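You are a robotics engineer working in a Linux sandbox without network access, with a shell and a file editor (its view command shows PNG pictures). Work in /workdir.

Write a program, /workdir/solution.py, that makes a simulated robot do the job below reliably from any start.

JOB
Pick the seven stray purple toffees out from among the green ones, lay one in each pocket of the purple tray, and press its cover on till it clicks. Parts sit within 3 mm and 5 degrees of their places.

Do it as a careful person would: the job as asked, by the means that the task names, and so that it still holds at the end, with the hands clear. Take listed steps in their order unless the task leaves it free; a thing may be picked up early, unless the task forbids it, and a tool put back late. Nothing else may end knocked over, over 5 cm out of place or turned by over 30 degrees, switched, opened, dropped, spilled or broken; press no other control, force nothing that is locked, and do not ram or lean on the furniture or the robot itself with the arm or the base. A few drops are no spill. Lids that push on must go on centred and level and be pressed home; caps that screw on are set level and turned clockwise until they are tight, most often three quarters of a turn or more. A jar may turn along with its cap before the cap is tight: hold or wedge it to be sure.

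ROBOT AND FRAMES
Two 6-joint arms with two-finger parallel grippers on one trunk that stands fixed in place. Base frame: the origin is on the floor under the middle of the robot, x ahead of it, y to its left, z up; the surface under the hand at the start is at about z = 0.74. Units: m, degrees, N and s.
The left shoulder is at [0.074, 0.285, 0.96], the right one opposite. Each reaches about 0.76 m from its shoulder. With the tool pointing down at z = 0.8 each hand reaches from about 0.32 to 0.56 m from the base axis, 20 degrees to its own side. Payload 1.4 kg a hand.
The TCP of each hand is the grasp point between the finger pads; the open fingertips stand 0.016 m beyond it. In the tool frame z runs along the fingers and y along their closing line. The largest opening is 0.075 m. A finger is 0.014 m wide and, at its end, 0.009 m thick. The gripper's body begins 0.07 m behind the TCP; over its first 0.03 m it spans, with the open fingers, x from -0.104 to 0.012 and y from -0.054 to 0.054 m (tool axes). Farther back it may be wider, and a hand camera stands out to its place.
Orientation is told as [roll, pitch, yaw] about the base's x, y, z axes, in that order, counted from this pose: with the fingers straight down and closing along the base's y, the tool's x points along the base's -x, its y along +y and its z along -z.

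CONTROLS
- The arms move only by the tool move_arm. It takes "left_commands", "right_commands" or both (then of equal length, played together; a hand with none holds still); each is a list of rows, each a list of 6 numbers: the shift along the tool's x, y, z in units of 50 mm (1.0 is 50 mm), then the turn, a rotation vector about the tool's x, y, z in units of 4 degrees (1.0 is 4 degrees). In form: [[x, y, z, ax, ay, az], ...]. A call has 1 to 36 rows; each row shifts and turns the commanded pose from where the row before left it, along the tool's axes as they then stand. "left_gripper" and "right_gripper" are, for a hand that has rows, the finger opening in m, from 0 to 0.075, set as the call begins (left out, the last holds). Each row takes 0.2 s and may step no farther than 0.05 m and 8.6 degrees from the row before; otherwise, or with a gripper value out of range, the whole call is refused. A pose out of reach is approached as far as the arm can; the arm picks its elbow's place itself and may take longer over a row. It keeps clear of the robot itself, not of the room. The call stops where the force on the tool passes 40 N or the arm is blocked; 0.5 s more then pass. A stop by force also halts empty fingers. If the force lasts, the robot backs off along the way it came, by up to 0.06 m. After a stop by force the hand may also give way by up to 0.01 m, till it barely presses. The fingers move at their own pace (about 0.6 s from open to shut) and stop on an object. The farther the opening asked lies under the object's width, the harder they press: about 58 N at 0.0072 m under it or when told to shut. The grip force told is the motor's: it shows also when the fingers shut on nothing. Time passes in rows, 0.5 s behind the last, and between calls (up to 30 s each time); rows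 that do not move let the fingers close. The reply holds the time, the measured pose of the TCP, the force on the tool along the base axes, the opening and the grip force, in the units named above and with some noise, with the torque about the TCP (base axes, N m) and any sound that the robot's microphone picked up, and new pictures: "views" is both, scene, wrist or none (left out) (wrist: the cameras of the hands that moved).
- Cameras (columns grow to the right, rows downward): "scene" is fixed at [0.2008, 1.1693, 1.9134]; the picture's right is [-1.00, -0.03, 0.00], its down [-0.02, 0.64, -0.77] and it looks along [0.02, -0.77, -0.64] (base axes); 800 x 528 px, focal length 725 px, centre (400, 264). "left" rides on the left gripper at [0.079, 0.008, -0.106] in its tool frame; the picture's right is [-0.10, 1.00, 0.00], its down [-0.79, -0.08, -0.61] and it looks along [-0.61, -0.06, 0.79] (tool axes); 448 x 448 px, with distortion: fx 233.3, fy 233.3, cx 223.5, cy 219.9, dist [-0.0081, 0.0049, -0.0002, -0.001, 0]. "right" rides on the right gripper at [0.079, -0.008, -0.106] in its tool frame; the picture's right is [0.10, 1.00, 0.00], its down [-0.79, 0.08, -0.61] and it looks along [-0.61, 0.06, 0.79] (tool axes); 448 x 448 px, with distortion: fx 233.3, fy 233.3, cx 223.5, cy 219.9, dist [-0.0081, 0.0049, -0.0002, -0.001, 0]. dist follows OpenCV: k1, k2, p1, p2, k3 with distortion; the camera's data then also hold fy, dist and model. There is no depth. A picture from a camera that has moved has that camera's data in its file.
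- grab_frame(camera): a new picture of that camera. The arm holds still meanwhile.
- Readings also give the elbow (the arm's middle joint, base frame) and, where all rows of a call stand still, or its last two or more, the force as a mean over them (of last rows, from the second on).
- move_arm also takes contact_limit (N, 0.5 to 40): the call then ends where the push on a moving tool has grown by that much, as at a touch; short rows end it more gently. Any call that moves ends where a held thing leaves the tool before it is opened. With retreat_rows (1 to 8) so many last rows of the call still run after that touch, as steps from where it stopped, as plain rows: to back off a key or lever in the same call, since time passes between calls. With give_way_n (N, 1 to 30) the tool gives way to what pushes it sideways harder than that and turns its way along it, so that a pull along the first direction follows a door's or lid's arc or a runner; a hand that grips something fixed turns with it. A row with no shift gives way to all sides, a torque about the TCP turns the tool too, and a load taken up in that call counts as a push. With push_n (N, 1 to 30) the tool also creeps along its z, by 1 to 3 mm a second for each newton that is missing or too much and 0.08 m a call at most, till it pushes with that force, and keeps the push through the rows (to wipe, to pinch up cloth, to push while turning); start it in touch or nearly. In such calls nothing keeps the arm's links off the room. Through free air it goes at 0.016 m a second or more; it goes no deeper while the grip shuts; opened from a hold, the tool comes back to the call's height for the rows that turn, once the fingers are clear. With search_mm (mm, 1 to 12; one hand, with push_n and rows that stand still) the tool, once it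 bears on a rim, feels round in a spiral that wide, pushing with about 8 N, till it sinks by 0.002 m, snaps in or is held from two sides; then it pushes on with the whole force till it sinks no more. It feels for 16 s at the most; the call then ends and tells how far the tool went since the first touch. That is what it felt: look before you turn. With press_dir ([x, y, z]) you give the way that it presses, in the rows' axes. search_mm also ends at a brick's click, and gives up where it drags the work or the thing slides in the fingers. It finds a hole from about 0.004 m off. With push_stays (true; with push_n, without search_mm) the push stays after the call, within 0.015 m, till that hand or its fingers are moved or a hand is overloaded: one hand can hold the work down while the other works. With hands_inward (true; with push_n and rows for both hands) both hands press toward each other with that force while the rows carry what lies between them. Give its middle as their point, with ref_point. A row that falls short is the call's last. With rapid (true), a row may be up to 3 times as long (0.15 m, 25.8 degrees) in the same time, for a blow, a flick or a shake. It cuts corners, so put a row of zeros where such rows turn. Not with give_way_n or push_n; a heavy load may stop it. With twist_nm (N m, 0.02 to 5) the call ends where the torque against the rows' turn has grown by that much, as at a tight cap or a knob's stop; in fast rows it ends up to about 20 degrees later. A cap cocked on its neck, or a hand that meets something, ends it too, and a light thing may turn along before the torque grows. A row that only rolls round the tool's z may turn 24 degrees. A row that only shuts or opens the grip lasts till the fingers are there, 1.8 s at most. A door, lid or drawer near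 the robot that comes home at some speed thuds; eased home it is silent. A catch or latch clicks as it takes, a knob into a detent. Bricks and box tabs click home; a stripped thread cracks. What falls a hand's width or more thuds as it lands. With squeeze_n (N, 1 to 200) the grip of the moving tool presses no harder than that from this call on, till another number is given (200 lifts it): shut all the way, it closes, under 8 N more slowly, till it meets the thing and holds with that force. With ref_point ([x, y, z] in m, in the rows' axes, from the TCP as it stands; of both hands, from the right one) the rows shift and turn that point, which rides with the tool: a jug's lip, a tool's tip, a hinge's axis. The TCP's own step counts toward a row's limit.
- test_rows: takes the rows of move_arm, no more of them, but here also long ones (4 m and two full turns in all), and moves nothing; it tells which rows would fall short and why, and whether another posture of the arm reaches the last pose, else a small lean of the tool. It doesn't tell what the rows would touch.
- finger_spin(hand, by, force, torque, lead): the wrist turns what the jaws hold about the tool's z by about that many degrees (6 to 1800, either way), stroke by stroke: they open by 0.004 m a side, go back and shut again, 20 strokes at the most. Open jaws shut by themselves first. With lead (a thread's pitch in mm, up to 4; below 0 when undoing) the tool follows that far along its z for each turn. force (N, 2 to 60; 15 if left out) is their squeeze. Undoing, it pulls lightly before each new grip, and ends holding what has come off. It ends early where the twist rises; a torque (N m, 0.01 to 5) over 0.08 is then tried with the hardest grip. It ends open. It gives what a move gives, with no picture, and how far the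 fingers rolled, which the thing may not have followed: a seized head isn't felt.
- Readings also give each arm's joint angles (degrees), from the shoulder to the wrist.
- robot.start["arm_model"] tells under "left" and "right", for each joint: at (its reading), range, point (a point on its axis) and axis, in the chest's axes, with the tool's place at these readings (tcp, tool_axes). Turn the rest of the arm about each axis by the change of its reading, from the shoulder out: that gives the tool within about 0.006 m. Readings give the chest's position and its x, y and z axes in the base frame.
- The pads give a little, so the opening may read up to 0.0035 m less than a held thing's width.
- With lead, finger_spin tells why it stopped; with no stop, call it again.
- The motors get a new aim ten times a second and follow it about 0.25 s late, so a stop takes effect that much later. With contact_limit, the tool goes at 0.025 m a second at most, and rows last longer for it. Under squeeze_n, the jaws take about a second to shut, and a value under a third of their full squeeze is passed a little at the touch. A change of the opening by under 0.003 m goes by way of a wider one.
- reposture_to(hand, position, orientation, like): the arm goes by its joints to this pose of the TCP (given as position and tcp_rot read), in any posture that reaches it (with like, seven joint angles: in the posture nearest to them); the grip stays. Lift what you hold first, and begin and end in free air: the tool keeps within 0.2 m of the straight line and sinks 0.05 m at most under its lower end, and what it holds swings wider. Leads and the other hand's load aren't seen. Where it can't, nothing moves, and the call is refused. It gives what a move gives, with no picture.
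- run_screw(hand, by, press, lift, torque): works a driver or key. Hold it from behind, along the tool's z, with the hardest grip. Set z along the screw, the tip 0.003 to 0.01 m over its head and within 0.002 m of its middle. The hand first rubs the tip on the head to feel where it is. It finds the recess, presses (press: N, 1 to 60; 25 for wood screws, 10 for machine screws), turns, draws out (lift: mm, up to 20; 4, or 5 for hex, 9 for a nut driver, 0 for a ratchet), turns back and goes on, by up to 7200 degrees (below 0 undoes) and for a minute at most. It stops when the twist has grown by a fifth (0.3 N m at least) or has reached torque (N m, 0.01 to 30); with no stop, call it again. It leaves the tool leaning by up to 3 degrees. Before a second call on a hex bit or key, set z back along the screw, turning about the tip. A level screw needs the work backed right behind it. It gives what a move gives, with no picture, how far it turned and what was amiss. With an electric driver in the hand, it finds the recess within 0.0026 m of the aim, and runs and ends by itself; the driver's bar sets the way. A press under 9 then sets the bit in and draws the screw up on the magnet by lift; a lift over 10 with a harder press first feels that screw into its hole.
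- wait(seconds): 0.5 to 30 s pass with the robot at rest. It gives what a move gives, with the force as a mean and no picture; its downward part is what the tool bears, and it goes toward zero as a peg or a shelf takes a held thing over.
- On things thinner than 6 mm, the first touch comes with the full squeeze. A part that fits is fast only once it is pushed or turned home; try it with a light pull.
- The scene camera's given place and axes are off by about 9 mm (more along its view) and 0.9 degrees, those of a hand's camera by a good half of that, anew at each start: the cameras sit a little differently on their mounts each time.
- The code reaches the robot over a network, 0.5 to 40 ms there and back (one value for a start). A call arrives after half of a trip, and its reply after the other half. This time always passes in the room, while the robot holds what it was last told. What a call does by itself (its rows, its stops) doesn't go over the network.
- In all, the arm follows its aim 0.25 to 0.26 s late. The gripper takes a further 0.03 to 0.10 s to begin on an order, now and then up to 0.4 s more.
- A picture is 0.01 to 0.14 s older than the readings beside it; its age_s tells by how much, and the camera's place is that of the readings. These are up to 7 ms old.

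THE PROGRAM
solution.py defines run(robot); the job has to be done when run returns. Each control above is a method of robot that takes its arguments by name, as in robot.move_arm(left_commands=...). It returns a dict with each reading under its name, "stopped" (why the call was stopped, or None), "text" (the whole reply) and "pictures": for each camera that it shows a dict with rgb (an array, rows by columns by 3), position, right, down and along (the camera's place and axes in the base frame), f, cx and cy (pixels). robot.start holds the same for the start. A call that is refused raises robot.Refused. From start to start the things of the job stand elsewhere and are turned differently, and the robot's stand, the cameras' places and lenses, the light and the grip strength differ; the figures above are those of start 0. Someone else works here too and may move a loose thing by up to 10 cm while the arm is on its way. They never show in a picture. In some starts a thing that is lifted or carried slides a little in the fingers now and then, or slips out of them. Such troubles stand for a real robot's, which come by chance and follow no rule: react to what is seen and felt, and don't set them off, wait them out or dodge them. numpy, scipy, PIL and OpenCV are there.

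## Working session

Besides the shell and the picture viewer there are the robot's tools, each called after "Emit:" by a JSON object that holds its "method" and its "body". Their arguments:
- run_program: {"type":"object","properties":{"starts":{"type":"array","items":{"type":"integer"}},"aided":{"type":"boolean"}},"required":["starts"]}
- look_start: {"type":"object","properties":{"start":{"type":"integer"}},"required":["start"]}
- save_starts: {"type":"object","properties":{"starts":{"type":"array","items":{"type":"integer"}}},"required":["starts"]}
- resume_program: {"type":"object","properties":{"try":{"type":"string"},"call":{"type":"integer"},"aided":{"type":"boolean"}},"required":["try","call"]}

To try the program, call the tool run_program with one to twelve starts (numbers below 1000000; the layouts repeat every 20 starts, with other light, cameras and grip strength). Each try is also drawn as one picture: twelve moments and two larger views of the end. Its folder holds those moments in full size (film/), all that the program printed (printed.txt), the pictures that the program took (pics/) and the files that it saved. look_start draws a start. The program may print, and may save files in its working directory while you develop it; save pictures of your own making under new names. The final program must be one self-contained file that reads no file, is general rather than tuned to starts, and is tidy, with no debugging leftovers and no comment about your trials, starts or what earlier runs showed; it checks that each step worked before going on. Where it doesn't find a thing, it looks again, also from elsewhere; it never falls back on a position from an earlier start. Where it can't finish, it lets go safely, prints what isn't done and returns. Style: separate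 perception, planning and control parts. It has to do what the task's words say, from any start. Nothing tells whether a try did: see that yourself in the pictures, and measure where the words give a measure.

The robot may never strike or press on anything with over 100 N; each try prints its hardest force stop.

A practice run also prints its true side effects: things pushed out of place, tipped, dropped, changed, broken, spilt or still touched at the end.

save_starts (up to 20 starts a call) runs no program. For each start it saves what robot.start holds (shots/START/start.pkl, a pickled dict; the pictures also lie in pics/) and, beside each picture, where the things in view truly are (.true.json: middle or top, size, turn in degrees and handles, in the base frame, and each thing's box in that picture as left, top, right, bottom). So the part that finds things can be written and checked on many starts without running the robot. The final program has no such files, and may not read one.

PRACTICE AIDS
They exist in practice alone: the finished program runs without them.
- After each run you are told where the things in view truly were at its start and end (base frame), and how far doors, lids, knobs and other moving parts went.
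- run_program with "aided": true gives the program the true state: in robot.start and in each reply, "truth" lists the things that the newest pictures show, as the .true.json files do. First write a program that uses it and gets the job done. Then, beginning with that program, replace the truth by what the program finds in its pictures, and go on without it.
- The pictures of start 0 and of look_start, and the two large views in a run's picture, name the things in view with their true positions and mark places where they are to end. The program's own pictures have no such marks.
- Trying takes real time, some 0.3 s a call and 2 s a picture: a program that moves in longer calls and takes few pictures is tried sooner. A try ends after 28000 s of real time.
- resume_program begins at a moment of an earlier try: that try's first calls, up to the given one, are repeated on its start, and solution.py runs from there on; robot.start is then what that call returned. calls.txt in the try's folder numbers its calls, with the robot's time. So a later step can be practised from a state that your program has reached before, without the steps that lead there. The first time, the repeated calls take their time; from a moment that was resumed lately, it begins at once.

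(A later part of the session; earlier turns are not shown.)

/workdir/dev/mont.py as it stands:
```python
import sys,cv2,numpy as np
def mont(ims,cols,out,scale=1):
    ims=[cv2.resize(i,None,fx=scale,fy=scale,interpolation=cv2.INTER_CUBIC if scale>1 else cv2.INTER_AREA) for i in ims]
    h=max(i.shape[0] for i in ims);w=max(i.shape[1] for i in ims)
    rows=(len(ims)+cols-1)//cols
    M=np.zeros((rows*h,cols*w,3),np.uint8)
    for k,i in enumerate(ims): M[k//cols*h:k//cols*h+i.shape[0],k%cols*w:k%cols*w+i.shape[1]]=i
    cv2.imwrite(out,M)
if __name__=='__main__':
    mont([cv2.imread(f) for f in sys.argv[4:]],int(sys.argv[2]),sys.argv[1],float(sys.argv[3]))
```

```bash
cd /workdir; sed -n 421,830p dev/p1.py
```

```text
    def take(self, picture, reading, bearing):
        self.view, self.reading, self.bearing = View(picture), reading, bearing

    def offset(self, bearing, change=0.0):
        tilt_out, tilt_round, height = self.error + change
        return np.r_[0, 0, height, rotation([0, 0, bearing]) @ (tilt_out, tilt_round, 0)]

    def camera(self, change=0.0):
        return moved(self.reading, self.offset(self.bearing, change)) @ self.mount

    def look_up(self, image, points):
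        return sample(image, self.view.project(transform(inverse(self.camera()), points)))

    def seen_at_height(self, frame, z):
        """The flat pose at height z that lies on the same line of sight."""
        camera = self.camera()[:3, 3]
        ray = frame[:3, 3] - camera
        return flat_pose(*(camera + ray * (z - camera[2]) / ray[2]), yaw_of(frame))

    def from_above(self, image, centre, reach, z, cell):
        """A square map of the image laid on the plane at height z, with each cell's place."""
        span = np.arange(-round(reach / cell), round(reach / cell) + 1) * cell
        places = np.dstack(np.meshgrid(centre[0] + span, centre[1] + span))
        return self.look_up(image, with_z(places, z)).astype(np.float32), places

    def doubt(self):
        """Grows from 0 to 1 with the way that the hand has come since its error was learnt."""
        if self.levelled_at is None:
            return 3.0
        way = gap(self.levelled_at, self.reading)
        return min(1.0, np.linalg.norm(way[:3]) / 0.06 + np.linalg.norm(way[3:]) / (20 * DEG))

    def level(self, things, believable, doubt):
        """Fit things (match, pose) that lie flat, and the hand's error with them; None if it isn't believable."""
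        tilt, slack = (0.15 + doubt) * DEG, (2 + 8 * min(doubt, 1)) * MM
        spreads = np.r_[tilt, tilt, slack / 2, np.tile([slack, slack, slack / 0.15], len(things))]

        def placed(x):
            return [moved(frame, np.r_[dx, dy, 0, 0, 0, turn])
                    for (_, frame), (dx, dy, turn) in zip(things, x[3:].reshape(-1, 3))]

        def seen(x):
            to_camera = inverse(self.camera(x[:3]))
            return [to_camera @ frame for frame in placed(x)]

        def errors(x):
            return np.concatenate([m.errors(self.view, frame) for m, frame in zip(matches, seen(x))])

        x = np.zeros(len(spreads))
        for radius in WIDE if doubt > 0.4 else NARROW:
            matches = [match(self.view, frame, radius) for (match, _), frame in zip(things, seen(x))]
            x = robust_fit(errors, spreads, radius / 5, x)
        fit = Fit(seen(x)[0], matches[0].hits(self.view, seen(x)[0]))
        dbg('level', things[0][0].__name__, len(things), placed(x)[0][:3, 3] / MM, yaw_of(placed(x)[0]) / DEG, fit.hits.sum(), len(fit.hits), (self.error + x[:3]) / [DEG, DEG, MM], believable(self.view, fit))
        if not believable(self.view, fit):
            return None
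        self.error, self.levelled_at = self.error + x[:3], self.reading
        return placed(x)[0]

    def fit(self, match, frame, spreads, radii):
        """Fit one thing in all six ways; spreads are along and about its own axes."""
        start = inverse(self.camera()) @ frame
        x = np.zeros(6)
        for radius in radii:
            matches = match(self.view, start @ small_move(x), radius)
            x = robust_fit(lambda x: matches.errors(self.view, start @ small_move(x)), spreads, radius / 5, x)
        return Fit(frame @ small_move(x), matches.hits(self.view, start @ small_move(x)))

    def hits(self, match, frame, within):
        seen = inverse(self.camera()) @ frame
        return match(self.view, seen, within + 2).hits(self.view, seen, within)


def template_search(top, places, template, reach, yaws):
    """Best score and yaw at every cell for a template given as a function of its own x and y."""
    cell = places[0, 1, 0] - places[0, 0, 0]
    span = np.arange(-round(reach / cell), round(reach / cell) + 1) * cell
    x, y = np.meshgrid(span, span)
    scores = []
    for yaw in yaws:
        kernel = template(x * np.cos(yaw) + y * np.sin(yaw), y * np.cos(yaw) - x * np.sin(yaw))
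        kernel = (kernel / kernel[kernel > 0].sum()).astype(np.float32)
        scores.append(cv2.filter2D(np.nan_to_num(top), -1, kernel, borderType=cv2.BORDER_CONSTANT))
    return np.max(scores, axis=0), np.asarray(yaws)[np.argmax(scores, axis=0)]


def peaks(score, yaw, places, z, least, room):
    """Poses at the best scores, no two within room (half sizes) of each other."""
    found = []
    while score.max() > least and len(found) < 12:
        best = np.unravel_index(score.argmax(), score.shape)
        found.append(flat_pose(*places[best], z, yaw[best]))
        local = transform(inverse(found[-1]), with_z(places, z))
        score = np.where((np.abs(local[..., :2]) < room).all(2), 0, score)
    return found


def tray_template(x, y):
    plastic = (np.abs(x) < TRAY_HALF[0]) & (np.abs(y) < TRAY_HALF[1])
    weight = np.where(plastic, 1.0, -1.0 * ((np.abs(x) < TRAY_HALF[0] + 0.02) & (np.abs(y) < TRAY_HALF[1] + 0.02)))
    for px, py in POCKETS:
        weight[(np.abs(x - px) < POCKET_HALF[0]) & (np.abs(y - py) < POCKET_HALF[1])] = -0.7
    return weight


def toffee_template(x, y):
    x, y = np.abs(x) / MM, np.abs(y) / MM
    return np.select([(x < 15) & (y < 18), (x < 15) & (y < 29), (x < 21) & (y < 35)], [0.15, 1.0, -0.6], 0.0)


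def handle_template(x, y):
    x, y = np.abs(x) / MM, np.abs(y) / MM
    return np.select([(x < 8) & (y < 25), (x < 18) & (y < 40), (x < 30) & (y < 52)], [1.0, 0.0, -0.3], 0.0)


def plastic_colour(view):
    return np.clip(view.purple / 0.3, 0, 1) * np.clip((view.soft[..., 2] - 0.35) / 0.25, 0, 1)


def handle_colour(view):
    """The handle's full purple; the tray's is paled where it shows through the cover."""
    return np.clip(view.purple / 0.55, 0, 1) ** 2 * plastic_colour(view)


def crimp_colour(view):
    return np.clip((view.purple - 0.08) / 0.17, 0, 1) * np.clip((0.6 - view.soft[..., 2]) / 0.25, 0, 1)


def find_tray(eye, centre, reach):
    top, places = eye.from_above(plastic_colour(eye.view), centre, reach + 0.14, TABLE_Z + 0.012, 3 * MM)
    score, yaw = template_search(top, places, tray_template, 0.16, np.arange(0, 360, 4) * DEG)
    for guess in peaks(score, yaw, places, TABLE_Z, 0.25, TRAY_HALF)[:1]:
        return follow_tray(eye, guess)
    return None


def follow_tray(eye, tray, close=False):
    """The tray's pose near where it was, or None. Close up, only a part of it has to show."""
    if close and eye.doubt() > 0.4:
        span = np.arange(-15, 16, 3) * MM
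        tray = max((shifted(tray, x, y) for x, y in product(span, span)), key=lambda guess: eye.hits(match_tray, guess, 3).sum())
    if close:
        return eye.level([(match_tray, tray)], part_of_tray_shows, eye.doubt())
    return eye.level([(match_tray, tray)], whole_tray_shows, max(eye.doubt(), 1))


def search_bin(eye, guess, reach, turn, step, expected):
    """The pose on a grid round the guess at which the bin's outlines best divide tinted from clear."""
    span = np.linspace(-reach, reach, 2 * round(reach / step) + 1)
    shifts = np.array(list(product(span, span, (0,)))) @ guess[:3, :3].T
    outlines = bin_outlines(transform(inverse(guess), eye.camera()[:3, 3] - shifts))
    pairs = (outlines + np.array([-0.6, 0.6])[:, None, None, None] * step * OFF_THE_WALL)[:, :, ::2]
    surprise = np.minimum(np.linalg.norm(guess[:3, 3] + shifts - expected[:3, 3], axis=1) / (15 * MM), 4)
    found = []
    for yaw in np.linspace(-turn, turn, 2 * round(turn * 0.2 / step) + 1):
        turned = guess @ flat_pose(0, 0, 0, yaw)
        inside, outside = eye.look_up(eye.view.wall, transform(turned, pairs) + shifts[:, None])
        score = np.nansum(inside - outside, axis=1) - surprise
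        found.append((score.max(), shifted(turned, *shifts[score.argmax()])))
    dbg('bin score', max(f[0] for f in found))
    return max(found, key=lambda scored: scored[0])[1]


def some_wall_shows(view, fit):
    return fit.hits.sum() >= 18


def three_walls_show(view, fit):
    hits = fit.hits.reshape(2, -1).sum(0)
    return hits.sum() >= 36 and sum(hits[BIN_BORDER_OUT @ out > 0.5].sum() >= 6 for out in SIDES) >= 3


def find_bin(eye, expected, reach, turn, believable=some_wall_shows):
    """The bin's pose near the expected one, or None. The eye is levelled on it and on the toffees that lie in it."""
    guess = expected
    for step, test in ((10 * MM, lambda view, fit: fit.hits.any()), (4 * MM, believable)):
        guess = search_bin(eye, guess, reach, turn, step, expected)
        things = [(match_bin, guess)]
        for toffee, hits in (fit_toffee(eye, likely) for likely in likely_toffees(eye, guess[:3, 3], 0.19)):
            if hits.mean() > 0.55 and toffee[2, 3] < LYING_Z + 2.5 * step and beyond(guess, BIN_HALF, toffee[:3, 3]) < 0:
                things.append((match_toffee, eye.seen_at_height(toffee, LYING_Z)))
        guess, reach, turn = eye.level(things, test, max(eye.doubt(), 1)), 56 * MM, 2.4 * DEG
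        if guess is None:
            break
    return guess


def fit_toffee(eye, guess):
    return eye.fit(match_toffee, flattened(guess), np.array([10 * MM, 10 * MM, 6 * MM, 0.7 * DEG, 0.7 * DEG, 8 * DEG]), WIDE)


def likely_toffees(eye, centre, reach, z=LYING_Z):
    """Rough poses of what looks like a purple toffee within reach of centre."""
    top, places = eye.from_above(crimp_colour(eye.view), centre, reach + 0.04, z, 2 * MM)
    score, yaw = template_search(top, places, toffee_template, 0.042, np.arange(0, 180, 6) * DEG)
    score[np.linalg.norm(places - centre[:2], axis=2) > reach] = 0
    return peaks(score, yaw, places, z, 0.45, (0.027, 0.05))


def recognise_toffee(eye, wrapper, guess):
    """A toffee's pose near the guess by its crimps or, where they are partly hidden, by its print; or None."""
    fit = fit_toffee(eye, guess)
    by_print = None if fit.hits.mean() > 0.7 else wrapper.find(eye, flattened(guess))
    dbg('toffee', fit.pose[:3, 3] / MM, yaw_of(fit.pose) / DEG, fit.hits.mean(), None if by_print is None else np.r_[by_print[:3, 3] / MM, yaw_of(by_print) / DEG])
    return fit.pose if by_print is None and fit.hits.mean() > 0.55 else by_print


def find_toffees(eye, wrapper, centre, reach, z=LYING_Z):
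    found = [recognise_toffee(eye, wrapper, guess) for guess in likely_toffees(eye, centre, reach, z)]
    return [toffee for toffee in found if toffee is not None]


def follow_toffee(eye, wrapper, toffee):
    """The toffee's pose near where it was, or None."""
    for guess in [toffee] + likely_toffees(eye, toffee[:3, 3], 15 * MM, toffee[2, 3]):
        found = recognise_toffee(eye, wrapper, guess)
        if found is not None:
            return max(both_ways(found), key=lambda way: way[:3, 0] @ toffee[:3, 0])
    return None


def toffee_top():
    x, y = np.meshgrid(np.arange(-11, 12.0), np.arange(-17, 18.0))
    return np.dstack([x, y, 8 * np.sqrt((1 - (x / 18) ** 2) * (1 - (y / 23) ** 2))]) * MM


TOFFEE_TOP = toffee_top()


def wrapper_print(eye, toffee):
    """The print on a toffee's top, freed of the lighting, as a unit vector."""
    pixels = eye.view.project(transform(inverse(eye.camera()) @ toffee, TOFFEE_TOP)).astype(np.float32)
    shade = np.log(cv2.remap(eye.view.soft, pixels, None, cv2.INTER_LINEAR) + 0.03)
    hue = shade - shade.mean(2, keepdims=True)
    parts = hue - hue.mean((0, 1)), shade - cv2.GaussianBlur(shade, (0, 0), 3)
    return np.concatenate([part.ravel() / (np.linalg.norm(part) + 1e-6) for part in parts]) / np.sqrt(2)


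def climb(score, starts, steps):
    """The best of the starts, improved by ever smaller steps."""
    best = np.array(max(starts, key=score), float)
    for share in (1, 1, 0.5, 0.5, 0.25):
        best = max(best + share * np.array(steps) * list(product((0, -1, 1), repeat=len(best))), key=score)
    return best


class Wrapper:
    """The print that all the toffees bear, as the mean of clear views of it."""

    def __init__(self):
        self.sum = np.zeros(2 * TOFFEE_TOP.size)

    def learn(self, eye, toffee):
        if eye.hits(match_toffee, toffee, 1.2).mean() > 0.8:
            self.sum += max((wrapper_print(eye, way) for way in both_ways(toffee)), key=self.sum.dot)

    def find(self, eye, guess):
        """The pose, near the guess and at its height, of a toffee that shows the print; or None."""
        def lying(x, y, turn):
            return guess @ flat_pose(x * MM, y * MM, 0, turn * DEG)

        def likeness(offset):
            return max(wrapper_print(eye, way) @ self.sum for way in both_ways(lying(*offset))) / np.linalg.norm(self.sum)

        if not self.sum.any():
            return None
        best = climb(likeness, product(np.arange(-6, 7, 1.5), np.arange(-12, 13, 1.5), (0,)), (1, 1, 3))
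        dbg('print', best, likeness(best))
        return lying(*best) if likeness(best) > 0.62 else None


def measure_held_toffee(eye, toffee):
    """The pose of a toffee that has just been lifted, and that may not have lain flat."""
    spreads = np.array([0.5 * MM, 4 * MM, 4 * MM, 10 * DEG, 2 * DEG, 1 * DEG])
    fit = max((eye.fit(match_toffee, toffee @ pose(rotation([swivel * DEG, 0, 0])), spreads, WIDE) for swivel in (0, -12, 12)),
              key=lambda fit: fit.hits.sum())
    dbg('measured', eye.hits(match_toffee, toffee, 1.2).mean(), fit.hits.mean(), gap(np.eye(4), inverse(toffee) @ fit.pose) / ([MM] * 3 + [DEG] * 3))
    return fit.pose if fit.hits.mean() > max(0.65, eye.hits(match_toffee, toffee, 1.2).mean() + 0.2) else toffee


def follow_held_toffee(eye, toffee, first_print):
    """The pose of a toffee in the fingers, which may have slid or swivelled in them; None if it is lost."""
    def slid(along, up, swivel):
        return toffee @ small_move(np.array([0, along * MM, up * MM, swivel * DEG, 0, 0]))

    def likeness(slide):
        return wrapper_print(eye, slid(*slide)) @ first_print

    as_before = likeness((0, 0, 0))
    dbg('held', as_before, likeness((-1, 0, 0)), likeness((1, 0, 0)))
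    if as_before > max(0.7, likeness((-1, 0, 0)), likeness((1, 0, 0))):
        return toffee
    best = climb(likeness, product(np.arange(-21, 22, 1.5), (0, -6, -12), range(-45, 46, 15)), (1, 1.5, 5))
    dbg('slipped', best, likeness(best))
    if likeness(best) < max(0.6, as_before + 0.03):
        return toffee if as_before > 0.6 else None
    fit = eye.fit(match_toffee, slid(*best), np.array([0.3 * MM, 2 * MM, 2 * MM, 5 * DEG, 0.3 * DEG, 0.3 * DEG]), NARROW)
    both_ends = min(fit.hits[TOFFEE_EDGE_OUT[:, 1] == end].mean() for end in (-1, 1)) >= 0.6
    dbg('refit', gap(np.eye(4), inverse(toffee) @ fit.pose) / ([MM] * 3 + [DEG] * 3), fit.hits.mean(), both_ends)
    return fit.pose if both_ends else slid(*best)


def follow_seated_toffee(eye, wrapper, toffee):
    """The pose of a toffee that lies in a pocket, near where it was, by its print or else by its crimps; or None."""
    by_print = wrapper.find(eye, toffee)
    if by_print is not None:
        return by_print
    fit = eye.fit(match_toffee, toffee, np.array([2 * MM, 4 * MM, 0.1 * MM, 0.1 * DEG, 0.1 * DEG, 3 * DEG]), WIDE)
    return flattened(fit.pose) if fit.hits.mean() > 0.55 else None


def is_bare(eye, pocket):
    floor = transform(pocket, np.array(list(product((-9, 0, 9), range(-22, 23, 4), (-8,)))) * MM)
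    return np.mean((eye.look_up(eye.view.green, floor) > 0.45) & (eye.look_up(eye.view.purple, floor) < 0.1)) > 0.95


def fit_cover(eye, guess, radii=WIDE):
    return eye.fit(match_cover, guess, np.array([8 * MM, 8 * MM, 5 * MM, 2 * DEG, 2 * DEG, 5 * DEG]), radii)


def likely_covers(eye, centre, reach):
    """Rough poses of the cover by what looks like its handle within reach of centre."""
    top, places = eye.from_above(handle_colour(eye.view), centre, reach + 0.06, centre[2] + HANDLE_H, 2 * MM)
    score, yaw = template_search(top, places, handle_template, 0.06, np.arange(0, 180, 6) * DEG)
    score[np.abs(places - centre[:2]).max(2) > reach + 0.02] = 0
    return peaks(score, yaw, places, centre[2], 0.35, (0.03, 0.04))[:4]


def recognise_cover(eye, guesses):
    """The cover's pose on the line of sight to one of the guesses, if both its handle and its shell show; or None."""
    best, most = None, 0.37
    for lower, guess in product(np.array([0, 7, -7]) * MM, guesses):
        ray = transform(guess, (0, 0, HANDLE_H)) - eye.camera()[:3, 3]
        start = shifted(guess, *ray * lower / max(-ray[2], 0.06))
        start = eye.fit(match_handle, start, np.array([10 * MM, 10 * MM, 2 * MM, 0.3 * DEG, 0.3 * DEG, 6 * DEG]), WIDE).pose
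        fit = fit_cover(eye, start)
        if fit.hits.mean() > most + 0.03 and eye.hits(match_handle, fit.pose, 1.5).mean() > 0.35:
            best, most = fit.pose, fit.hits.mean()
        if most > 0.72:
            break
    dbg('cover', np.zeros(3) if best is None else best[:3, 3] / MM, np.zeros(2) if best is None else rotvec(best[:3, :3] @ flattened(best)[:3, :3].T)[:2] / DEG, 0 if best is None else yaw_of(best) / DEG, most)
    return best


def find_cover(eye, centre, reach):
    return recognise_cover(eye, likely_covers(eye, np.r_[centre[:2], TABLE_Z], reach))


def follow_cover(eye, cover):
    """The cover's pose near where it was, or None."""
    return recognise_cover(eye, [cover] + [pose(cover[:3, :3], likely[:3, 3]) for likely in likely_covers(eye, cover[:3, 3], 15 * MM)[:1]])


def follow_held_cover(eye, cover):
    """The pose of the cover in the fingers, which may have slid or swivelled in them; None if it is lost."""
    hits = eye.hits(match_cover, cover, 1.2).mean()
    starts = [cover @ pose(pos=(0, 0, HANDLE_H)) @ small_move(np.array([0, 0, -drop * MM, swivel * DEG, 0, 0]))
              @ pose(pos=(0, 0, -HANDLE_H)) for drop, swivel in product((0, 6), (0, -6, 6))]
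    best = max((fit_cover(eye, start) for start in starts[:1 if hits > 0.6 else None]), key=lambda fit: fit.hits.sum())
    dbg('cover held', hits, gap(np.eye(4), inverse(cover) @ best.pose) / ([MM] * 3 + [DEG] * 3), best.hits.mean())
    if best.hits.mean() < hits + 0.12:
        return cover if hits > 0.3 else None
    return best.pose if best.hits.mean() > 0.4 else None


class Surroundings:
    """What is in the fingers' way round a place: toffees, whatever can't be seen, the bin's walls and the tray."""

    CELL, TOFFEE_TOP_Z = 1 * MM, LYING_Z + TOFFEE_HALF[2] + 1 * MM

    def __init__(self, eye, bin_pose, tray, centre, reach, toffee=None):
        blue, places = eye.from_above(eye.view.soft[..., 2], centre, reach, LYING_Z, self.CELL)
        taken = ~(blue > 0.6 * np.nanpercentile(blue, 70))
        if toffee is not None:
            camera = eye.camera()[:3, 3]
            at_its_height = camera + (with_z(places, LYING_Z) - camera) * (toffee[2, 3] - camera[2]) / (LYING_Z - camera[2])
            taken &= beyond(toffee, TOFFEE_HALF[:2], at_its_height) > 2.5 * MM
        taken = cv2.morphologyEx(taken.astype(np.uint8), cv2.MORPH_OPEN, np.ones((3, 3), np.uint8))
        taken = cv2.morphologyEx(taken, cv2.MORPH_CLOSE, np.ones((5, 5), np.uint8))
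        self.distance = self.CELL * (cv2.distanceTransform(1 - taken, cv2.DIST_L2, 3)
                                     - cv2.distanceTransform(taken, cv2.DIST_L2, 3))
        self.corner, self.bin, self.tray, self.toffee = places[0, 0], bin_pose, tray, toffee
        self.in_bin = beyond(bin_pose, BIN_HALF, centre) < 0
        dbg_map(self, blue, taken)

    def from_toffees(self, points):
        level = np.nan_to_num(sample(self.distance, (points[..., :2] - self.corner) / self.CELL), nan=-0.02)
        up = (points[..., 2] - self.TOFFEE_TOP_Z) / TOFFEE_HALF[2] + 1
        rounding = TOFFEE_HALF[0] * (1 - np.sqrt(1 - np.clip(up, 0, 1) ** 2))
        return np.maximum(level + rounding, points[..., 2] - self.TOFFEE_TOP_Z).min(-1)

    def from_walls(self, points):
        outside = beyond(self.bin, BIN_HALF, points)
        rim = TABLE_Z + np.interp(transform(inverse(self.bin), points)[..., 1], *BIN_RIM_PROFILE)
        wall = np.maximum(-outside - BIN_WALL if self.in_bin else outside, points[..., 2] - rim)
        tray = np.maximum(beyond(self.tray, TRAY_HALF, points), points[..., 2] - TABLE_Z - DECK_H)
        return np.minimum(wall, tray).min(-1)

    def clears_stand(self, points):
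        left_of_bin = transform(inverse(self.bin), points)[:, 0] < -BIN_HALF[0] - 25 * MM
        return not np.any(left_of_bin & (points[:, 2] < STAND_Z))

    def room(self, points):
        """The least distance from the points to anything; negative inside it."""
        return np.minimum(self.from_toffees(points), self.from_walls(points))
```

```bash
cd /workdir; cat dev/p2.py | sed -n 1,280p
```

```text
# ------------------------------------------------------------------ planning

LIFT = 64 * MM              # takes a toffee from the bin's floor over its rim
COVER_LIFT = 56 * MM        # takes the cover over the bin's rim
TIP_ABOVE_BASE = 3.5 * MM   # how far the fingertips stay above a toffee's underside
CAMERA_TO_BASE = 99 * MM    # how near a hand's camera may come to the axis of its arm's base
LEAST_ELBOW = 38 * DEG      # a straighter arm swings, and misjudges forces
RELEASE_OPENING, PINCH_OPENING, SLIDING_OPENING = 37 * MM, 35.5 * MM, 12 * MM
HOOK_SLACK = 11 * MM        # how far short of an edge the fingers come down to draw it
LONGEST_TRAY_DRAW, LONGEST_BIN_DRAW = 32 * MM, 37 * MM      # how far they may be drawn out from under the plate

# The tool's pose in the thing's frame as it grips, and as it comes down, which is tilted next to a wall.
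Grip = namedtuple("Grip", "tool entry opening cost")
Move = namedtuple("Move", "cost thing grip place")
Draw = namedtuple("Draw", "tool shift")


class Kinematics:
    """The arm's joints as the robot describes them."""

    def __init__(self, start, side):
        model = start["arm_model"][side]
        self.used = [i for i, axis in enumerate(model["axis"]) if np.any(axis)]
        chest = pose(np.array(start["chest axes"]).T, start["chest position"])
        self.at = np.array(model["at"])[self.used] * DEG
        self.limits = np.array(model["range"])[self.used] * DEG + (3 * DEG, -3 * DEG)
        self.limits[2, 0] = max(self.limits[2, 0], LEAST_ELBOW)
        self.points = transform(chest, np.array(model["point"])[self.used])
        axes = np.array(model["axis"])[self.used] @ chest[:3, :3].T
        self.axes = axes / np.linalg.norm(axes, axis=1)[:, None]
        self.tool = chest @ pose(orthonormal(np.array(model["tool_axes"]).T), model["tcp"])

    def bearing(self, pos):
        return np.arctan2(pos[1] - self.points[0, 1], pos[0] - self.points[0, 0])

    def distance(self, pos):
        return np.linalg.norm(pos[:2] - self.points[0, :2])

    def forward(self, joints):
        frame, points, axes = np.eye(4), [], []
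        for turn, point, axis in zip(rotation(self.axes * (joints - self.at)[:, None]), self.points, self.axes):
            points.append(transform(frame, point))
            axes.append(frame[:3, :3] @ axis)
            frame = frame @ pose(turn, point - turn @ point)
        frame = frame @ self.tool
        return frame, np.vstack([np.cross(axes, frame[:3, 3] - points).T, np.transpose(axes)])

    def solve(self, goal):
        """Joint angles that reach the goal with some room to spare, or None."""
        bearing = self.bearing(goal[:3, 3])
        roll = wrap(bearing - yaw_of(goal @ pose(FINGERS_DOWN)))
        if abs(roll) > np.abs(self.limits[5]).max() + 15 * DEG:
            return None
        joints = np.array([bearing * np.sign(self.axes[0, 2]), 0.6, 1.7, 0.9, np.pi / 2,
                           roll * np.sign(self.axes[5] @ self.tool[:3, 2])])
        weight = np.array([1, 1, 1, 0.2, 0.2, 0.2])
        for _ in range(14):
            joints = np.clip(joints, *self.limits.T)
            frame, jac = self.forward(joints)
            error, jac = weight * gap(frame, goal), jac * weight[:, None]
            if np.linalg.norm(error) < 2e-5:
                return joints
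            step = np.linalg.solve(jac.T @ jac + 1e-5 * np.eye(6), jac.T @ error)
            joints = joints + step * min(1, 0.5 / np.abs(step).max())
        return None


def body_points(tool, opening):
    """The outer corners of the gripper and its camera."""
    jaw = opening / 2 / MM
    corners = ((7, jaw + 18, 0), (12, max(jaw + 26, 35), -70), (-60, max(jaw + 26, 45), -70), (-104, 36, -70),
               (29, 10, -90), (88, 15, -100), (95, 15, -112), (101, 15, -124))
    return transform(tool, np.array([(x, side * y, z) for side in (-1, 1) for x, y, z in corners]) * MM)


def clears_plate(tool, opening):
    """Whether the hand keeps clear of the robot's own plate, with some room for steering."""
    corners = body_points(tool, opening)
    return not np.any((corners[:, 0] < PLATE_X + 7 * MM) & (corners[:, 2] < PLATE_Z + 4 * MM))


def grip_on(heading, lean, tip_height, along=0.0):
    """The tool's pose in a thing's frame, along being towards the side away from the camera.

    tip_height is how far the fingers' lowest corner stays above the thing's origin.
    """
    drop = FINGER_REACH * np.cos(lean) + FINGER_HALF_WIDTH * abs(np.sin(lean))
    offset = along - 10 * MM * np.sin(lean)
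    return tool_pose((offset * np.cos(heading), offset * np.sin(heading), tip_height + drop), heading, lean)


FINGER_EDGES = np.array([(x, y, z) for first, last, thickness, z in FINGER_STEPS
                         for x in np.linspace(first, last, (last - first) // 7 + 1) for y in (0, thickness)]) * MM


def finger_points(tool, opening):
    """Points on the fingers' lower edges."""
    one = FINGER_EDGES + (0, opening / 2, 0)
    return transform(tool, np.vstack([one, one * (1, -1, 1)]))


def entries(heading, lean, along):
    """One grip on a toffee with all the ways to come down to it: narrower, or tilted sideways about the lower fingertip."""
    tool = grip_on(heading * DEG, lean * DEG, TIP_ABOVE_BASE - TOFFEE_HALF[2], along * MM)
    cost = 0.2 * abs(lean + 8) + 0.3 * max(lean - 8, 0) + 0.6 * max(lean - 16, 0) + 0.15 * abs(along)
    grips = []
    for tilt, (opening, tightness) in product((0, 5, -5, 9, -9, 14, -14), ((42, 0), (38, 2), (35.5, 5))):
        pivot = pose(pos=(0, np.sign(tilt) * opening / 2 * MM, FINGER_REACH))
        entry = tool @ pivot @ pose(rotation([tilt * DEG, 0, 0])) @ inverse(pivot)
        lowest = finger_points(entry, opening * MM)[:, 2].min() + TOFFEE_HALF[2]
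        entry = shifted(entry, z=max(2 * MM - lowest, 0)) if tilt else tool
        grips.append(Grip(tool, entry, opening * MM, cost + tightness + 0.35 * abs(tilt) + (tilt != 0)))
    return grips


GRIPS = [entries(*choice) for choice in product((90, -90), (-10, -5, -15, 0, 8, 16, 24), (0, -5, 5, -10, 10, -15, 15))]
GRIP_FINGERS = np.array([[finger_points(grip.entry, grip.opening) for grip in row] for row in GRIPS])
GRIP_COSTS = np.array([[grip.cost for grip in row] for row in GRIPS])


def ranked_grips(toffee, surroundings, wanted_room=5 * MM):
    """Grips whose fingers fit between walls and neighbours, best first. A neighbour gives way to a light touch."""
    fingers = transform(toffee, GRIP_FINGERS)
    wall, neighbour = surroundings.from_walls(fingers), surroundings.from_toffees(fingers) + 2 * MM
    costs = GRIP_COSTS + (2 * np.maximum(wanted_room - wall, 0) + 1.5 * np.maximum(wanted_room - neighbour, 0)) / MM
    costs[np.minimum(wall, neighbour) < 0.5 * MM] = np.inf
    grips = [row[cost.argmin()]._replace(cost=cost.min()) for row, cost in zip(GRIPS, costs) if cost.min() < np.inf]
    return sorted((grip for grip in grips if surroundings.clears_stand(body_points(toffee @ grip.entry, grip.opening))),
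                  key=lambda grip: grip.cost)


def can_take(hand, toffee, grip):
    return hand.can_work_at(toffee @ grip.entry, grip.opening) and (
        grip.entry is grip.tool or hand.can_work_at(toffee @ grip.tool, 35 * MM))


def can_grip(hand, toffee):
    """Whether the hand could grip the toffee if it lay alone."""
    return any(can_take(hand, toffee, row[0]) for row in GRIPS)


def ranked_places(hand, tool, places):
    """The places (cost, pose), turned either way, best first. It costs more to have the camera near the plate or facing it."""
    def awkward(goal):
        return 0.6 * max(8 * MM - hand.past_plate(goal), 0) / MM + abs(yaw_of(goal @ pose(FINGERS_DOWN))) / (90 * DEG)

    ways = [(cost + awkward(way @ tool), way) for cost, place in places for way in both_ways(place)]
    return sorted(ways, key=lambda pair: pair[0])


def plan_move(hand, toffee, grips, places, has_room=lambda tool: True):
    """The cheapest way to take the toffee to one of the places, which are given as (cost, pose); or None."""
    best, least = None, np.inf
    for grip in sorted(grips, key=lambda grip: grip.cost):
        ways = ranked_places(hand, grip.tool, places) if grip.cost < least else []
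        if ways and grip.cost + ways[0][0] < least and can_take(hand, toffee, grip):
            for cost, way in ways:
                if grip.cost + cost < least and has_room(way @ grip.tool) and hand.can_work_at(way @ grip.tool, RELEASE_OPENING):
                    best, least = Move(grip.cost + cost, toffee, grip, way), grip.cost + cost
    return best


def best_place(hand, tool, places, opening):
    """The cheapest of the places that the hand can take its load to, or None."""
    for _, way in ranked_places(hand, tool, places):
        if hand.reaches(way @ tool, opening) and hand.past_plate(way @ tool) > -10 * MM:
            return way
    return None


TOFFEE_FOOT = with_z(np.vstack([rectangle_points(TOFFEE_HALF[:2], 6 * MM, 1 * MM)[0], [(0, 0), (0, 0.015), (0, -0.015)]]))


LAYING_ROOM = np.vstack([TOFFEE_FOOT, with_z(rectangle_points(np.array([30, 14]) * MM, 7 * MM, 0)[0])])    # with the fingers


def clear_places(surroundings, taker, takers_bin, pockets):
    """Places in the bin, in its frame, from which the taker can bring a toffee to a pocket; as (cost, pose)."""
    spots = np.array(list(product(range(-110, 111, 5), range(-85, 91, 5), (0,)))) * MM
    scored = []
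    for yaw in np.arange(0, 180, 15) * DEG:
        place = flat_pose(0, 0, LYING_Z - TABLE_Z, yaw)
        rooms = surroundings.room(transform(surroundings.bin, transform(place, LAYING_ROOM) + spots[:, None]))
        for spot, room in zip(spots[rooms > 0], rooms[rooms > 0]):
            scored.append((min(room, 12 * MM) - 0.03 * taker.arm.distance(transform(takers_bin, spot)), shifted(place, *spot)))
    tried, places = [], []
    for _, place in sorted(scored, key=lambda pair: -pair[0]):
        if len(tried) < 14 and all(apart(place, other) > 25 * MM or abs(wrap(yaw_of(place) - yaw_of(other), np.pi)) > 40 * DEG
                                   for other in tried):
            tried.append(place)
            grips = ranked_grips(surroundings.bin @ place, surroundings, 8 * MM)
            moves = [plan_move(taker, shifted(takers_bin @ place, x, y), grips, pockets) for x, y in ((-0.008, 0), (0.008, 0.008))]
            if None not in moves:
                cramped = 8 * MM - surroundings.room(transform(surroundings.bin @ place, LAYING_ROOM))
                places.append((max(move.cost for move in moves) + max(cramped / MM, 0), place))
    return places


def roomiest_place_near(place, surroundings):
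    shifts = np.array(list(product(range(-16, 17, 2), range(-16, 17, 2), (0,)))) * MM
    rooms = np.minimum(surroundings.room(transform(place, LAYING_ROOM) + shifts[:, None]), 10 * MM)
    best = np.argmax(rooms - 0.15 * np.linalg.norm(shifts, axis=1))
    dbg('roomiest', shifts[best] / MM, rooms[best] / MM, rooms[len(rooms) // 2] / MM)
    return shifted(place, *shifts[best]) if rooms[best] > 0 else place


def presses_on(hand, toffee):
    """The poses in which the hand can set its fingertips on the toffee's back."""
    presses = [toffee @ grip_on(heading * DEG, lean * DEG, TOFFEE_HALF[2])
               for lean, heading in product((-10, 0, 10, 20), (0, 180, 90, -90))]
    return [press for press in presses if hand.reaches(press, SLIDING_OPENING) and hand.reaches(shifted(press, z=LIFT), SLIDING_OPENING)]


def grip_cost(toffee, surroundings, grippers, most=np.inf):
    """The cost of the best grip that one of the grippers can take on the toffee, but no more than most."""
    for grip in ranked_grips(toffee, surroundings, 7 * MM):
        if grip.cost < most and any(can_take(gripper, shifted(toffee, x=-4 * MM), grip) for gripper in grippers):
            return grip.cost
    return most


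def plan_slide(hand, surroundings, grippers, most):
    """A press on a toffee and a shift to where one of the grippers can take it, for less than most; or None."""
    def has_room(press):
        return (surroundings.from_walls(finger_points(press, SLIDING_OPENING)) > 1 * MM
                and surroundings.clears_stand(body_points(press, SLIDING_OPENING)))

    toffee, shifts = surroundings.toffee, []
    foot = transform(toffee, TOFFEE_FOOT)
    for shift in np.array(list(product(range(-42, 43, 7), range(-42, 43, 7), (0,)))) * MM:
        swept = foot + shift * np.array([0.33, 0.66, 1])[:, None, None]
        pushed = -surroundings.from_toffees(swept).min()
        if pushed < 8 * MM and surroundings.from_walls(swept[-1]) > 2 * MM and np.linalg.norm(shift) > 9 * MM:
            shifts.append((0.15 * np.linalg.norm(shift) / MM + max(pushed / MM + 2, 0), *shift[:2]))
    presses = [press for press in presses_on(hand, toffee)
               if has_room(press) and surroundings.from_toffees(finger_points(press, SLIDING_OPENING)) > -1.5 * MM]
    best = None
    for cost, x, y in sorted(shifts)[:40]:
        ends = (press for press in presses if has_room(shifted(press, x, y)) and hand.reaches(shifted(press, x, y), SLIDING_OPENING))
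        press = next(ends, None) if cost < most else None
        if press is not None:
            total = cost + grip_cost(shifted(toffee, x, y), surroundings, grippers, most)
            if total < most:
                best, most = Draw(press, np.array([x, y])), total
    return best


def clearance(frame, half, other, others_half):
    """The distance between two rectangles on the table."""
    border, others_border = (with_z(rectangle_points(size, 5 * MM, 0)[0]) for size in (half, others_half))
    return min(beyond(other, others_half, transform(frame, border)).min(), beyond(frame, half, transform(other, others_border)).min())


def free_run(frame, half, direction, wanted, cover):
    """How much of the wanted way a thing can be drawn before it meets the cover."""
    return next((way for way in np.arange(0, wanted, MM)
                 if clearance(shifted(frame, *direction * way), half, cover, COVER_HALF[:2]) < 5 * MM), wanted)


def plan_tray_draw(hand, tray, pockets, cover, wanted):
    """The shut fingers in the middle one of these pockets, and the shift with which they draw the tray forward."""
    pocket = min(pockets, key=lambda pocket: abs(pocket[1, 3] - tray[1, 3]) - 0.3 * pocket[0, 3])
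    pocket = max(both_ways(pocket), key=lambda way: way[0, 1])
    forward = pocket[:2, 1]
    way = free_run(tray, TRAY_HALF, forward, wanted, cover)
    for lean in (0, -5, -10):
        tool = pocket @ grip_on(90 * DEG, lean * DEG, 3 * MM - TOFFEE_HALF[2], POCKET_HALF[1] - FINGER_HALF_WIDTH - HOOK_SLACK)
        if way > 4 * MM and hand.can_work_at(tool, 0):
            return Draw(tool, forward * way)
    return None


def plan_bin_draw(hand, bin_pose, cover, wanted):
    """The shut fingers inside the bin's far wall, and the shift with which they draw it forward."""
    forward = bin_pose[:2, 1]
    way = free_run(bin_pose, BIN_HALF, forward, wanted, cover)
    for x, lean, heading in product((0, 0.03, -0.03), (0, 10, 20), (0, 180)):
        spot = bin_pose @ pose(pos=(x, BIN_HALF[1] - BIN_WALL - FINGER_STEPS[1][2] * MM - HOOK_SLACK, 0))
```

```bash
cd /workdir; cat dev/p2.py | sed -n 281,540p; cat dev/off.py; for r in runs/028_start*; do echo $r $(tail -25 $r/trace.txt | grep -c "search_cover"); tail -1 $r/trace.txt; done
```

```text
        tool = spot @ grip_on(heading * DEG, lean * DEG, 28 * MM, -10 * MM)
        if way > 4 * MM and hand.can_work_at(tool, 0, 40 * MM) and hand.reaches(shifted(tool, *forward * (way + 2 * HOOK_SLACK)), 0):
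            return Draw(tool, forward * way)
    return None


def plan_pinch(hand, toffee):
    """The tool's pose in a seated toffee's frame with the fingertips beside it, just over the deck; or None."""
    over_deck = DECK_H - POCKET_FLOOR_H - TOFFEE_HALF[2] + 1 * MM
    for lean, along in ((-5, 0), (-10, 0), (0, 0), (-15, 0), (-15, 6), (8, 0), (-15, 12)):
        for heading in (90, -90):
            tool = grip_on(heading * DEG, lean * DEG, over_deck, along * MM)
            if hand.can_work_at(toffee @ tool, PINCH_OPENING, 30 * MM) and hand.past_plate(toffee @ tool) > 3 * MM:
                return tool
    return None


def viewpoint(hand, target, distance, turns=(0, 25, 50, -25, 75, -50), leans=(0, 10, 20, 30), rise=0.4):
    """A pose that shows the target clear of the fingers and of the plate, or None.

    turns are from the arm's own direction, in degrees like the leans; rise is the
    tangent of the angle by which the target lies above the picture's middle.
    """
    ray = np.array([0, -rise, 1]) / np.hypot(rise, 1)
    bearing = hand.arm.bearing(target)
    for turn, lean, farther in product(turns, leans, (0, 0.015, 0.03)):
        tool = tool_pose((0, 0, 0), bearing + np.sign(bearing) * turn * DEG, lean * DEG)
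        tool[:3, 3] = target - transform(tool @ hand.eye.mount, ray * (distance + farther))
        camera = (tool @ hand.eye.mount)[:3, 3]
        past_plate = camera[0] + (target[0] - 0.035 - camera[0]) * (camera[2] - PLATE_Z) / (camera[2] - target[2])
        if past_plate > PLATE_X and tool[2, 3] > target[2] + 0.074 and hand.reaches(tool, 42 * MM):
            return tool
    return None


COVER_RIM = underside(COVER_HALF * (1, 1, 0))


def overhang(points, cover):
    """How far the points stand out towards the walls, beyond the cover and the room that is known to be free."""
    rim = transform(cover, COVER_RIM)
    return max(points[:, 0].max() - max(FREE_X, *rim[:, 0]), min(FREE_Y, *rim[:, 1]) - points[:, 1].min(), 0)


def cover_grips(hand, cover, leans, headings, lift, spare):
    """The grips on the handle, across it or over its ends, that the arm can take with so much reach to spare."""
    outward = rotation([0, 0, hand.arm.bearing(cover[:3, 3])]) @ (spare, 0, 0)
    for lean, heading in product(leans, headings):
        tool, opening = grip_on(heading * DEG, lean * DEG, 2 * COVER_HALF[2] + 4 * MM), (36 if heading % 180 else 72) * MM
        if hand.can_work_at(shifted(cover @ tool, *outward), opening, lift):
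            yield Grip(tool, tool, opening, overhang(body_points(cover @ tool, opening), cover))


def closing_grips(hand, cover, tray):
    """The grips across the handle with which the cover can be put on the tray."""
    home = [(0, shifted(tray, z=COVER_HOME_H))]
    for spare in (20 * MM, 4 * MM):
        for grip in cover_grips(hand, cover, (-8, 0, 6, 12, 18, 24), (90, -90), COVER_LIFT, spare):
            if best_place(hand, grip.tool, home, grip.opening) is not None:
                yield grip


def plan_cover_relay(hand, cover, tray, bin_pose):
    """A short move of the cover over the bare table to where there is a grip for putting it on, or None."""
    def has_room(place, room):
        return (clearance(place, COVER_HALF[:2], tray, TRAY_HALF) > room and clearance(place, COVER_HALF[:2], bin_pose, BIN_HALF) > room
                and overhang(transform(place, COVER_RIM), cover) < 2 * MM)

    grips = sorted((grip for spare in (15 * MM, 0, -20 * MM) for headings in ((90, -90), (0, 180))
                    for grip in cover_grips(hand, cover, (0, 10, 20, 28, 36, 44), headings, 30 * MM, spare)), key=lambda grip: grip.cost)
    outward = rotation([0, 0, hand.arm.bearing(cover[:3, 3])])
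    ways = product((0, -30, -60, -90, -120, -150), (0, 30, -30, 60, -60), (0, 25, -25, 50, -50, 75, -75))
    for out, aside, turn in sorted(ways, key=np.linalg.norm) if grips else ():
        way = np.r_[outward @ (out * MM, aside * MM, 0), 0, 0, turn * DEG]
        place = moved(cover, way)
        if (all(has_room(moved(cover, way * share), room) for share, room in ((0.33, 0), (0.66, 3 * MM), (1, 10 * MM)))
                and all(any(closing_grips(hand, shifted(place, *outward[:, 0] * off), tray)) for off in (15 * MM, -10 * MM))):
            for grip in grips:
                if hand.can_work_at(place @ grip.tool, grip.opening, 30 * MM):
                    return Move(0, cover, grip, place)
    return None


# ------------------------------------------------------------------- control

STILL = [0.0] * 6


class Setback(Exception):
    """A step didn't work; the job is taken up again from a new look."""


@dataclass
class Load:
    """What a hand carries."""

    tool: np.ndarray        # the tool's pose in the thing's frame
    taken_at: np.ndarray    # the tool's pose as it was read when it gripped
    first_print: np.ndarray = None      # a toffee's print as it looked then


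def steps_to(start, end, step):
    """Evenly spaced poses on the straight way from start, which is left out, to end."""
    way = gap(start, end)
    count = int(max(np.linalg.norm(way[:3]) / step, np.linalg.norm(way[3:]) / (8 * DEG))) + 1
    return [moved(start, way * (i + 1) / count) for i in range(count)]


class Hand:
    """Moves one arm, in poses as its eye believes them to be."""

    def __init__(self, robot, side):
        self.robot, self.side = robot, side
        self.arm = Kinematics(robot.start, side)
        self.reply = robot.start
        self.command = self.reading()
        self.eye = Eye(inverse(self.reading()) @ View(robot.start["pictures"][side]).pose)
        self.interrupted = False    # the last move was cut short
        self.adrift = False         # after such a move, the command is only roughly known
        self.sounds = []
        self.load = None

    def read(self, name):
        return self.reply[self.side + "_" + name]

    def reading(self):
        turn = Rotation.from_euler("xyz", self.read("tcp_rot"), degrees=True).as_matrix()
        return pose(turn @ FINGERS_DOWN, self.read("position"))

    def pose(self):
        return self.as_believed(self.reading())

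    def holds(self):
        return self.read("width") > 8 * MM and self.read("grasp_force") > 4

    def as_believed(self, reading):
        return moved(reading, self.eye.offset(self.arm.bearing(reading[:3, 3])))

    def as_read(self, goal):
        return moved(goal, -self.eye.offset(self.arm.bearing(goal[:3, 3])))

    def reaches(self, goal, opening):
        command = self.as_read(goal)
        return clears_plate(command, opening) and not self.off_the_base(command).any() and self.arm.solve(command) is not None

    def off_the_base(self, command):
        """The level shift that keeps the camera clear of the arm's own base."""
        out = (command @ self.eye.mount)[:2, 3] - self.arm.points[0, :2]
        return out * max(CAMERA_TO_BASE / np.linalg.norm(out) - 1, 0)

    def past_plate(self, goal):
        """How far the camera would stand out beyond the plate's edge; behind it, the plate hides the work."""
        return (goal @ self.eye.mount)[0, 3] - PLATE_X

    def can_work_at(self, goal, opening, lift=LIFT):
        return self.past_plate(goal) > -3 * MM and self.reaches(goal, opening) and self.reaches(shifted(goal, z=lift), opening)

    def send(self, path, rest, **options):
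        """Command the poses, then so many rows of rest. After a stop, the command is where the hand is."""
        steps = [inverse(before) @ after for before, after in zip([self.command] + path, path)]
        rows = [np.r_[step[:3, 3] / 0.05, rotvec(step[:3, :3]) / (4 * DEG)].tolist() for step in steps]
        try:
            self.reply = self.robot.move_arm(**{self.side + "_commands": rows + [STILL] * rest}, **options)
        except self.robot.Refused as refusal:
            raise Setback(f"a move was refused: {refusal}") from refusal
        self.sounds.append(str(self.reply.get("heard", "")))
        if self.reply["stopped"] or any("out of reach" in key for key in self.reply):
            self.command, self.interrupted, self.adrift = self.reading(), True, True
        elif path:
            self.command = path[-1]

    def play(self, path, opening=None, rest=0, look=True, **options):
        """Run through the commanded poses, wait for the soft arm to stop swinging, then take a picture."""
        if opening is not None:
            options[self.side + "_gripper"] = float(np.clip(opening, 0, FULL_OPENING))
        self.interrupted = False
        self.send(path, rest, **options)
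        for _ in range(5):
            before = self.reading()
            self.send([], 1, views="wrist" if look else "none")
            if np.linalg.norm(gap(before, self.reading())[:3]) < 0.7 * MM:
                break
        if look:
            reading = self.reading()
            self.eye.take(self.reply["pictures"][self.side], reading, self.arm.bearing(reading[:3, 3]))

    def straight(self, command, step=0.035, **options):
        self.follow(steps_to(self.command, command, step), **options)

    def follow(self, path, **options):
        while len(path) > 30:
            self.play(path[:30], **dict(options, look=False))
            if self.interrupted:
                return self.play([], **dict(options, rest=1))
            path = path[30:]
        self.play(path, **options)

    def go(self, goal, **options):
        self.straight(self.as_read(goal), **options)

    def nudge(self, six, **options):
        """Move the command by so much, which also works off the joints' friction."""
        self.straight(moved(self.command, np.asarray(six, float)), **options)

    def rise(self, height, **options):
        self.straight(pose(self.command[:3, :3], self.command[:3, 3] * (1, 1, 0)
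                           + (0, 0, self.reading()[2, 3] + height)), step=0.02, **options)

    def draw(self, shift, extra=0.0):
        """Move so far on the level against a friction that holds the soft arm back, then ease off."""
        at_ease = gap(self.reading(), self.command)
        goal = shifted(self.reading(), *shift * (1 + extra / np.linalg.norm(shift)))
        for attempt in range(10):
            rest, strain = gap(self.reading(), goal), gap(moved(self.reading(), at_ease), self.command)
            dbg('draw', rest / ([MM] * 3 + [DEG] * 3), strain[:3] / MM)
            if rest[:2] @ shift < 3.5 * MM * np.linalg.norm(shift) or np.linalg.norm(strain[:3]) > 50 * MM:
                break
            self.nudge(rest * (1 if attempt == 0 else 0.6), step=0.005, look=False)
        self.straight(moved(self.reading(), at_ease), step=0.005, look=False)

    def grip(self, opening, rest=3, **options):
        self.play([], opening=opening, rest=rest, **options)

    def swing(self, goal, **options):
        """From free air, go by the joints, which keeps clear of their limits, and never dip below the ends."""
        if self.adrift:
            self.command, self.adrift = self.reading(), False
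        command = self.as_read(goal)
        first = np.array(self.read("joint angles"))[self.arm.used] * DEG
        last = self.arm.solve(command)
        if last is None:
            return self.straight(command, **options)
        lowest = min(self.command[2, 3], command[2, 3])
        fine = [self.arm.forward(first + (last - first) * share)[0] for share in np.linspace(0, 1, 21)]
        ways = np.array([gap(a, b) for a, b in zip(fine, fine[1:])])
        count = int(20 * max(np.linalg.norm(ways[:, :3], axis=1).max() / 0.033,
                             np.linalg.norm(ways[:, 3:], axis=1).max() / (7 * DEG))) + 1
        path = [self.arm.forward(first + (last - first) * i / count)[0] for i in range(1, count)]
        path = [shifted(frame, *1.3 * self.off_the_base(frame), max(lowest - frame[2, 3], 0)) for frame in path] + [command]
        self.follow([frame for start, end in zip([self.command] + path, path) for frame in steps_to(start, end, 0.045)], **options)

    def steer(self, aim, good_enough, tries=7):
        """Nudge towards the pose that aim() reads from the newest picture; True once it is there."""
        trailing = gap(self.reading(), self.command)[:3]
        for attempt in range(tries + 1):
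            goal = aim()
            error = gap(self.pose(), goal)
            dbg('steer', error / ([MM] * 3 + [DEG] * 3))
            if good_enough(inverse(goal) @ self.pose()):
                return True
            held_back = np.linalg.norm(gap(self.reading(), self.command)[:3] - trailing) > 12 * MM
            if attempt == tries or held_back or (attempt > 1 and self.interrupted):
                return False
            self.nudge(error * (1 if np.linalg.norm(error[:3]) > 4 * MM else 0.8), step=0.008)
import sys,pickle; sys.path.insert(0,'/workdir/dev')
from sol import *
from mont import mont
np.set_printoptions(suppress=True,linewidth=200,precision=2)
def load(run): return pickle.load(open(f'/workdir/runs/{run}/log.pkl','rb'))
class FakeRobot:
    def __init__(s,L): s.start=L[0][2]
def hand_at(L,i,side='right',h=None):
    h=h or Hand(FakeRobot(L),side); h.reply=L[i][2]; r=h.reading()
    h.eye.take(h.reply['pictures'][side],r,h.arm.bearing(r[:3,3])); return h
import sol,re
def mount_of(L,side):
    h=Hand(FakeRobot(L),side);ms=[]
    for i,(n,k,r,who) in enumerate(L):
        if "calibrate" in who and side+"_commands" in k and r.get("pictures"):
            hand_at(L,i,side,h);m=find_fingertips(h.eye.view,h.eye.mount,h.read('width'))
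            if m is not None: ms.append(m)
    if ms: h.eye.mount=moved(ms[-2],gap(ms[-2],ms[-1])/2)
    return h
def trace_of(run):
    out={};cur=0
    for l in open(f'/workdir/runs/{run}/trace.txt'):
        if l[:1].isdigit(): cur=int(l.split()[0]);out[cur]=[]
        else: out.setdefault(cur,[]).append(l.strip()[2:])
    return out
def nums(s): return [float(x) for x in re.findall(r'-?\d+\.?\d*(?:e-?\d+)?',s)]
def error_at(L,T,i,side):
    for j in range(i,0,-1):
        if side+'_commands' in L[j][1]:
            for l in T.get(j,[])[::-1]:
                if l.startswith('level') and l.endswith('True'): return np.array(nums(l)[-3:])*[DEG,DEG,MM]
    return np.zeros(3)
runs/028_start40 0
   # cover [ 282.73 -291.75  751.91] [-1.23 -0.49] -77.37 0.66
runs/028_start41 0
   # cover [ 263.13 -239.99  749.1 ] [0.98 1.11] -91.98 0.68
runs/028_start43 7
   # cover [0. 0. 0.] [0. 0.] 0 0.37
runs/028_start45 7
   # cover [0. 0. 0.] [0. 0.] 0 0.37
runs/028_start47 0
   # cover [ 336.1  -534.03  751.67] [ 0.19 -1.81] -66.07 0.71
runs/028_start48 2
   # cover [ 274.63 -295.41  747.31] [0.85 1.76] 99.92 0.65
runs/028_start49 0
   # cover [ 260.44 -232.24  747.39] [ 0.46 -1.27] -95.44 0.72
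runs/028_start51 0
   # cover [ 279.52 -481.67  748.46] [ 1.07 -0.53] -89.1 0.58
runs/028_start53 3
   # cover [ 281.35 -285.99  748.86] [-0.9   1.12] 103.28 0.59
runs/028_start54 8
   # cover [0. 0. 0.] [0. 0.] 0 0.37
runs/028_start56 0
   # cover [ 253.98 -268.46  751.14] [-0.69 -0.22] -89.58 0.59
runs/028_start59 0
   # cover [ 280.42 -279.91  751.62] [ 0.21 -0.56] -104.73 0.65
```

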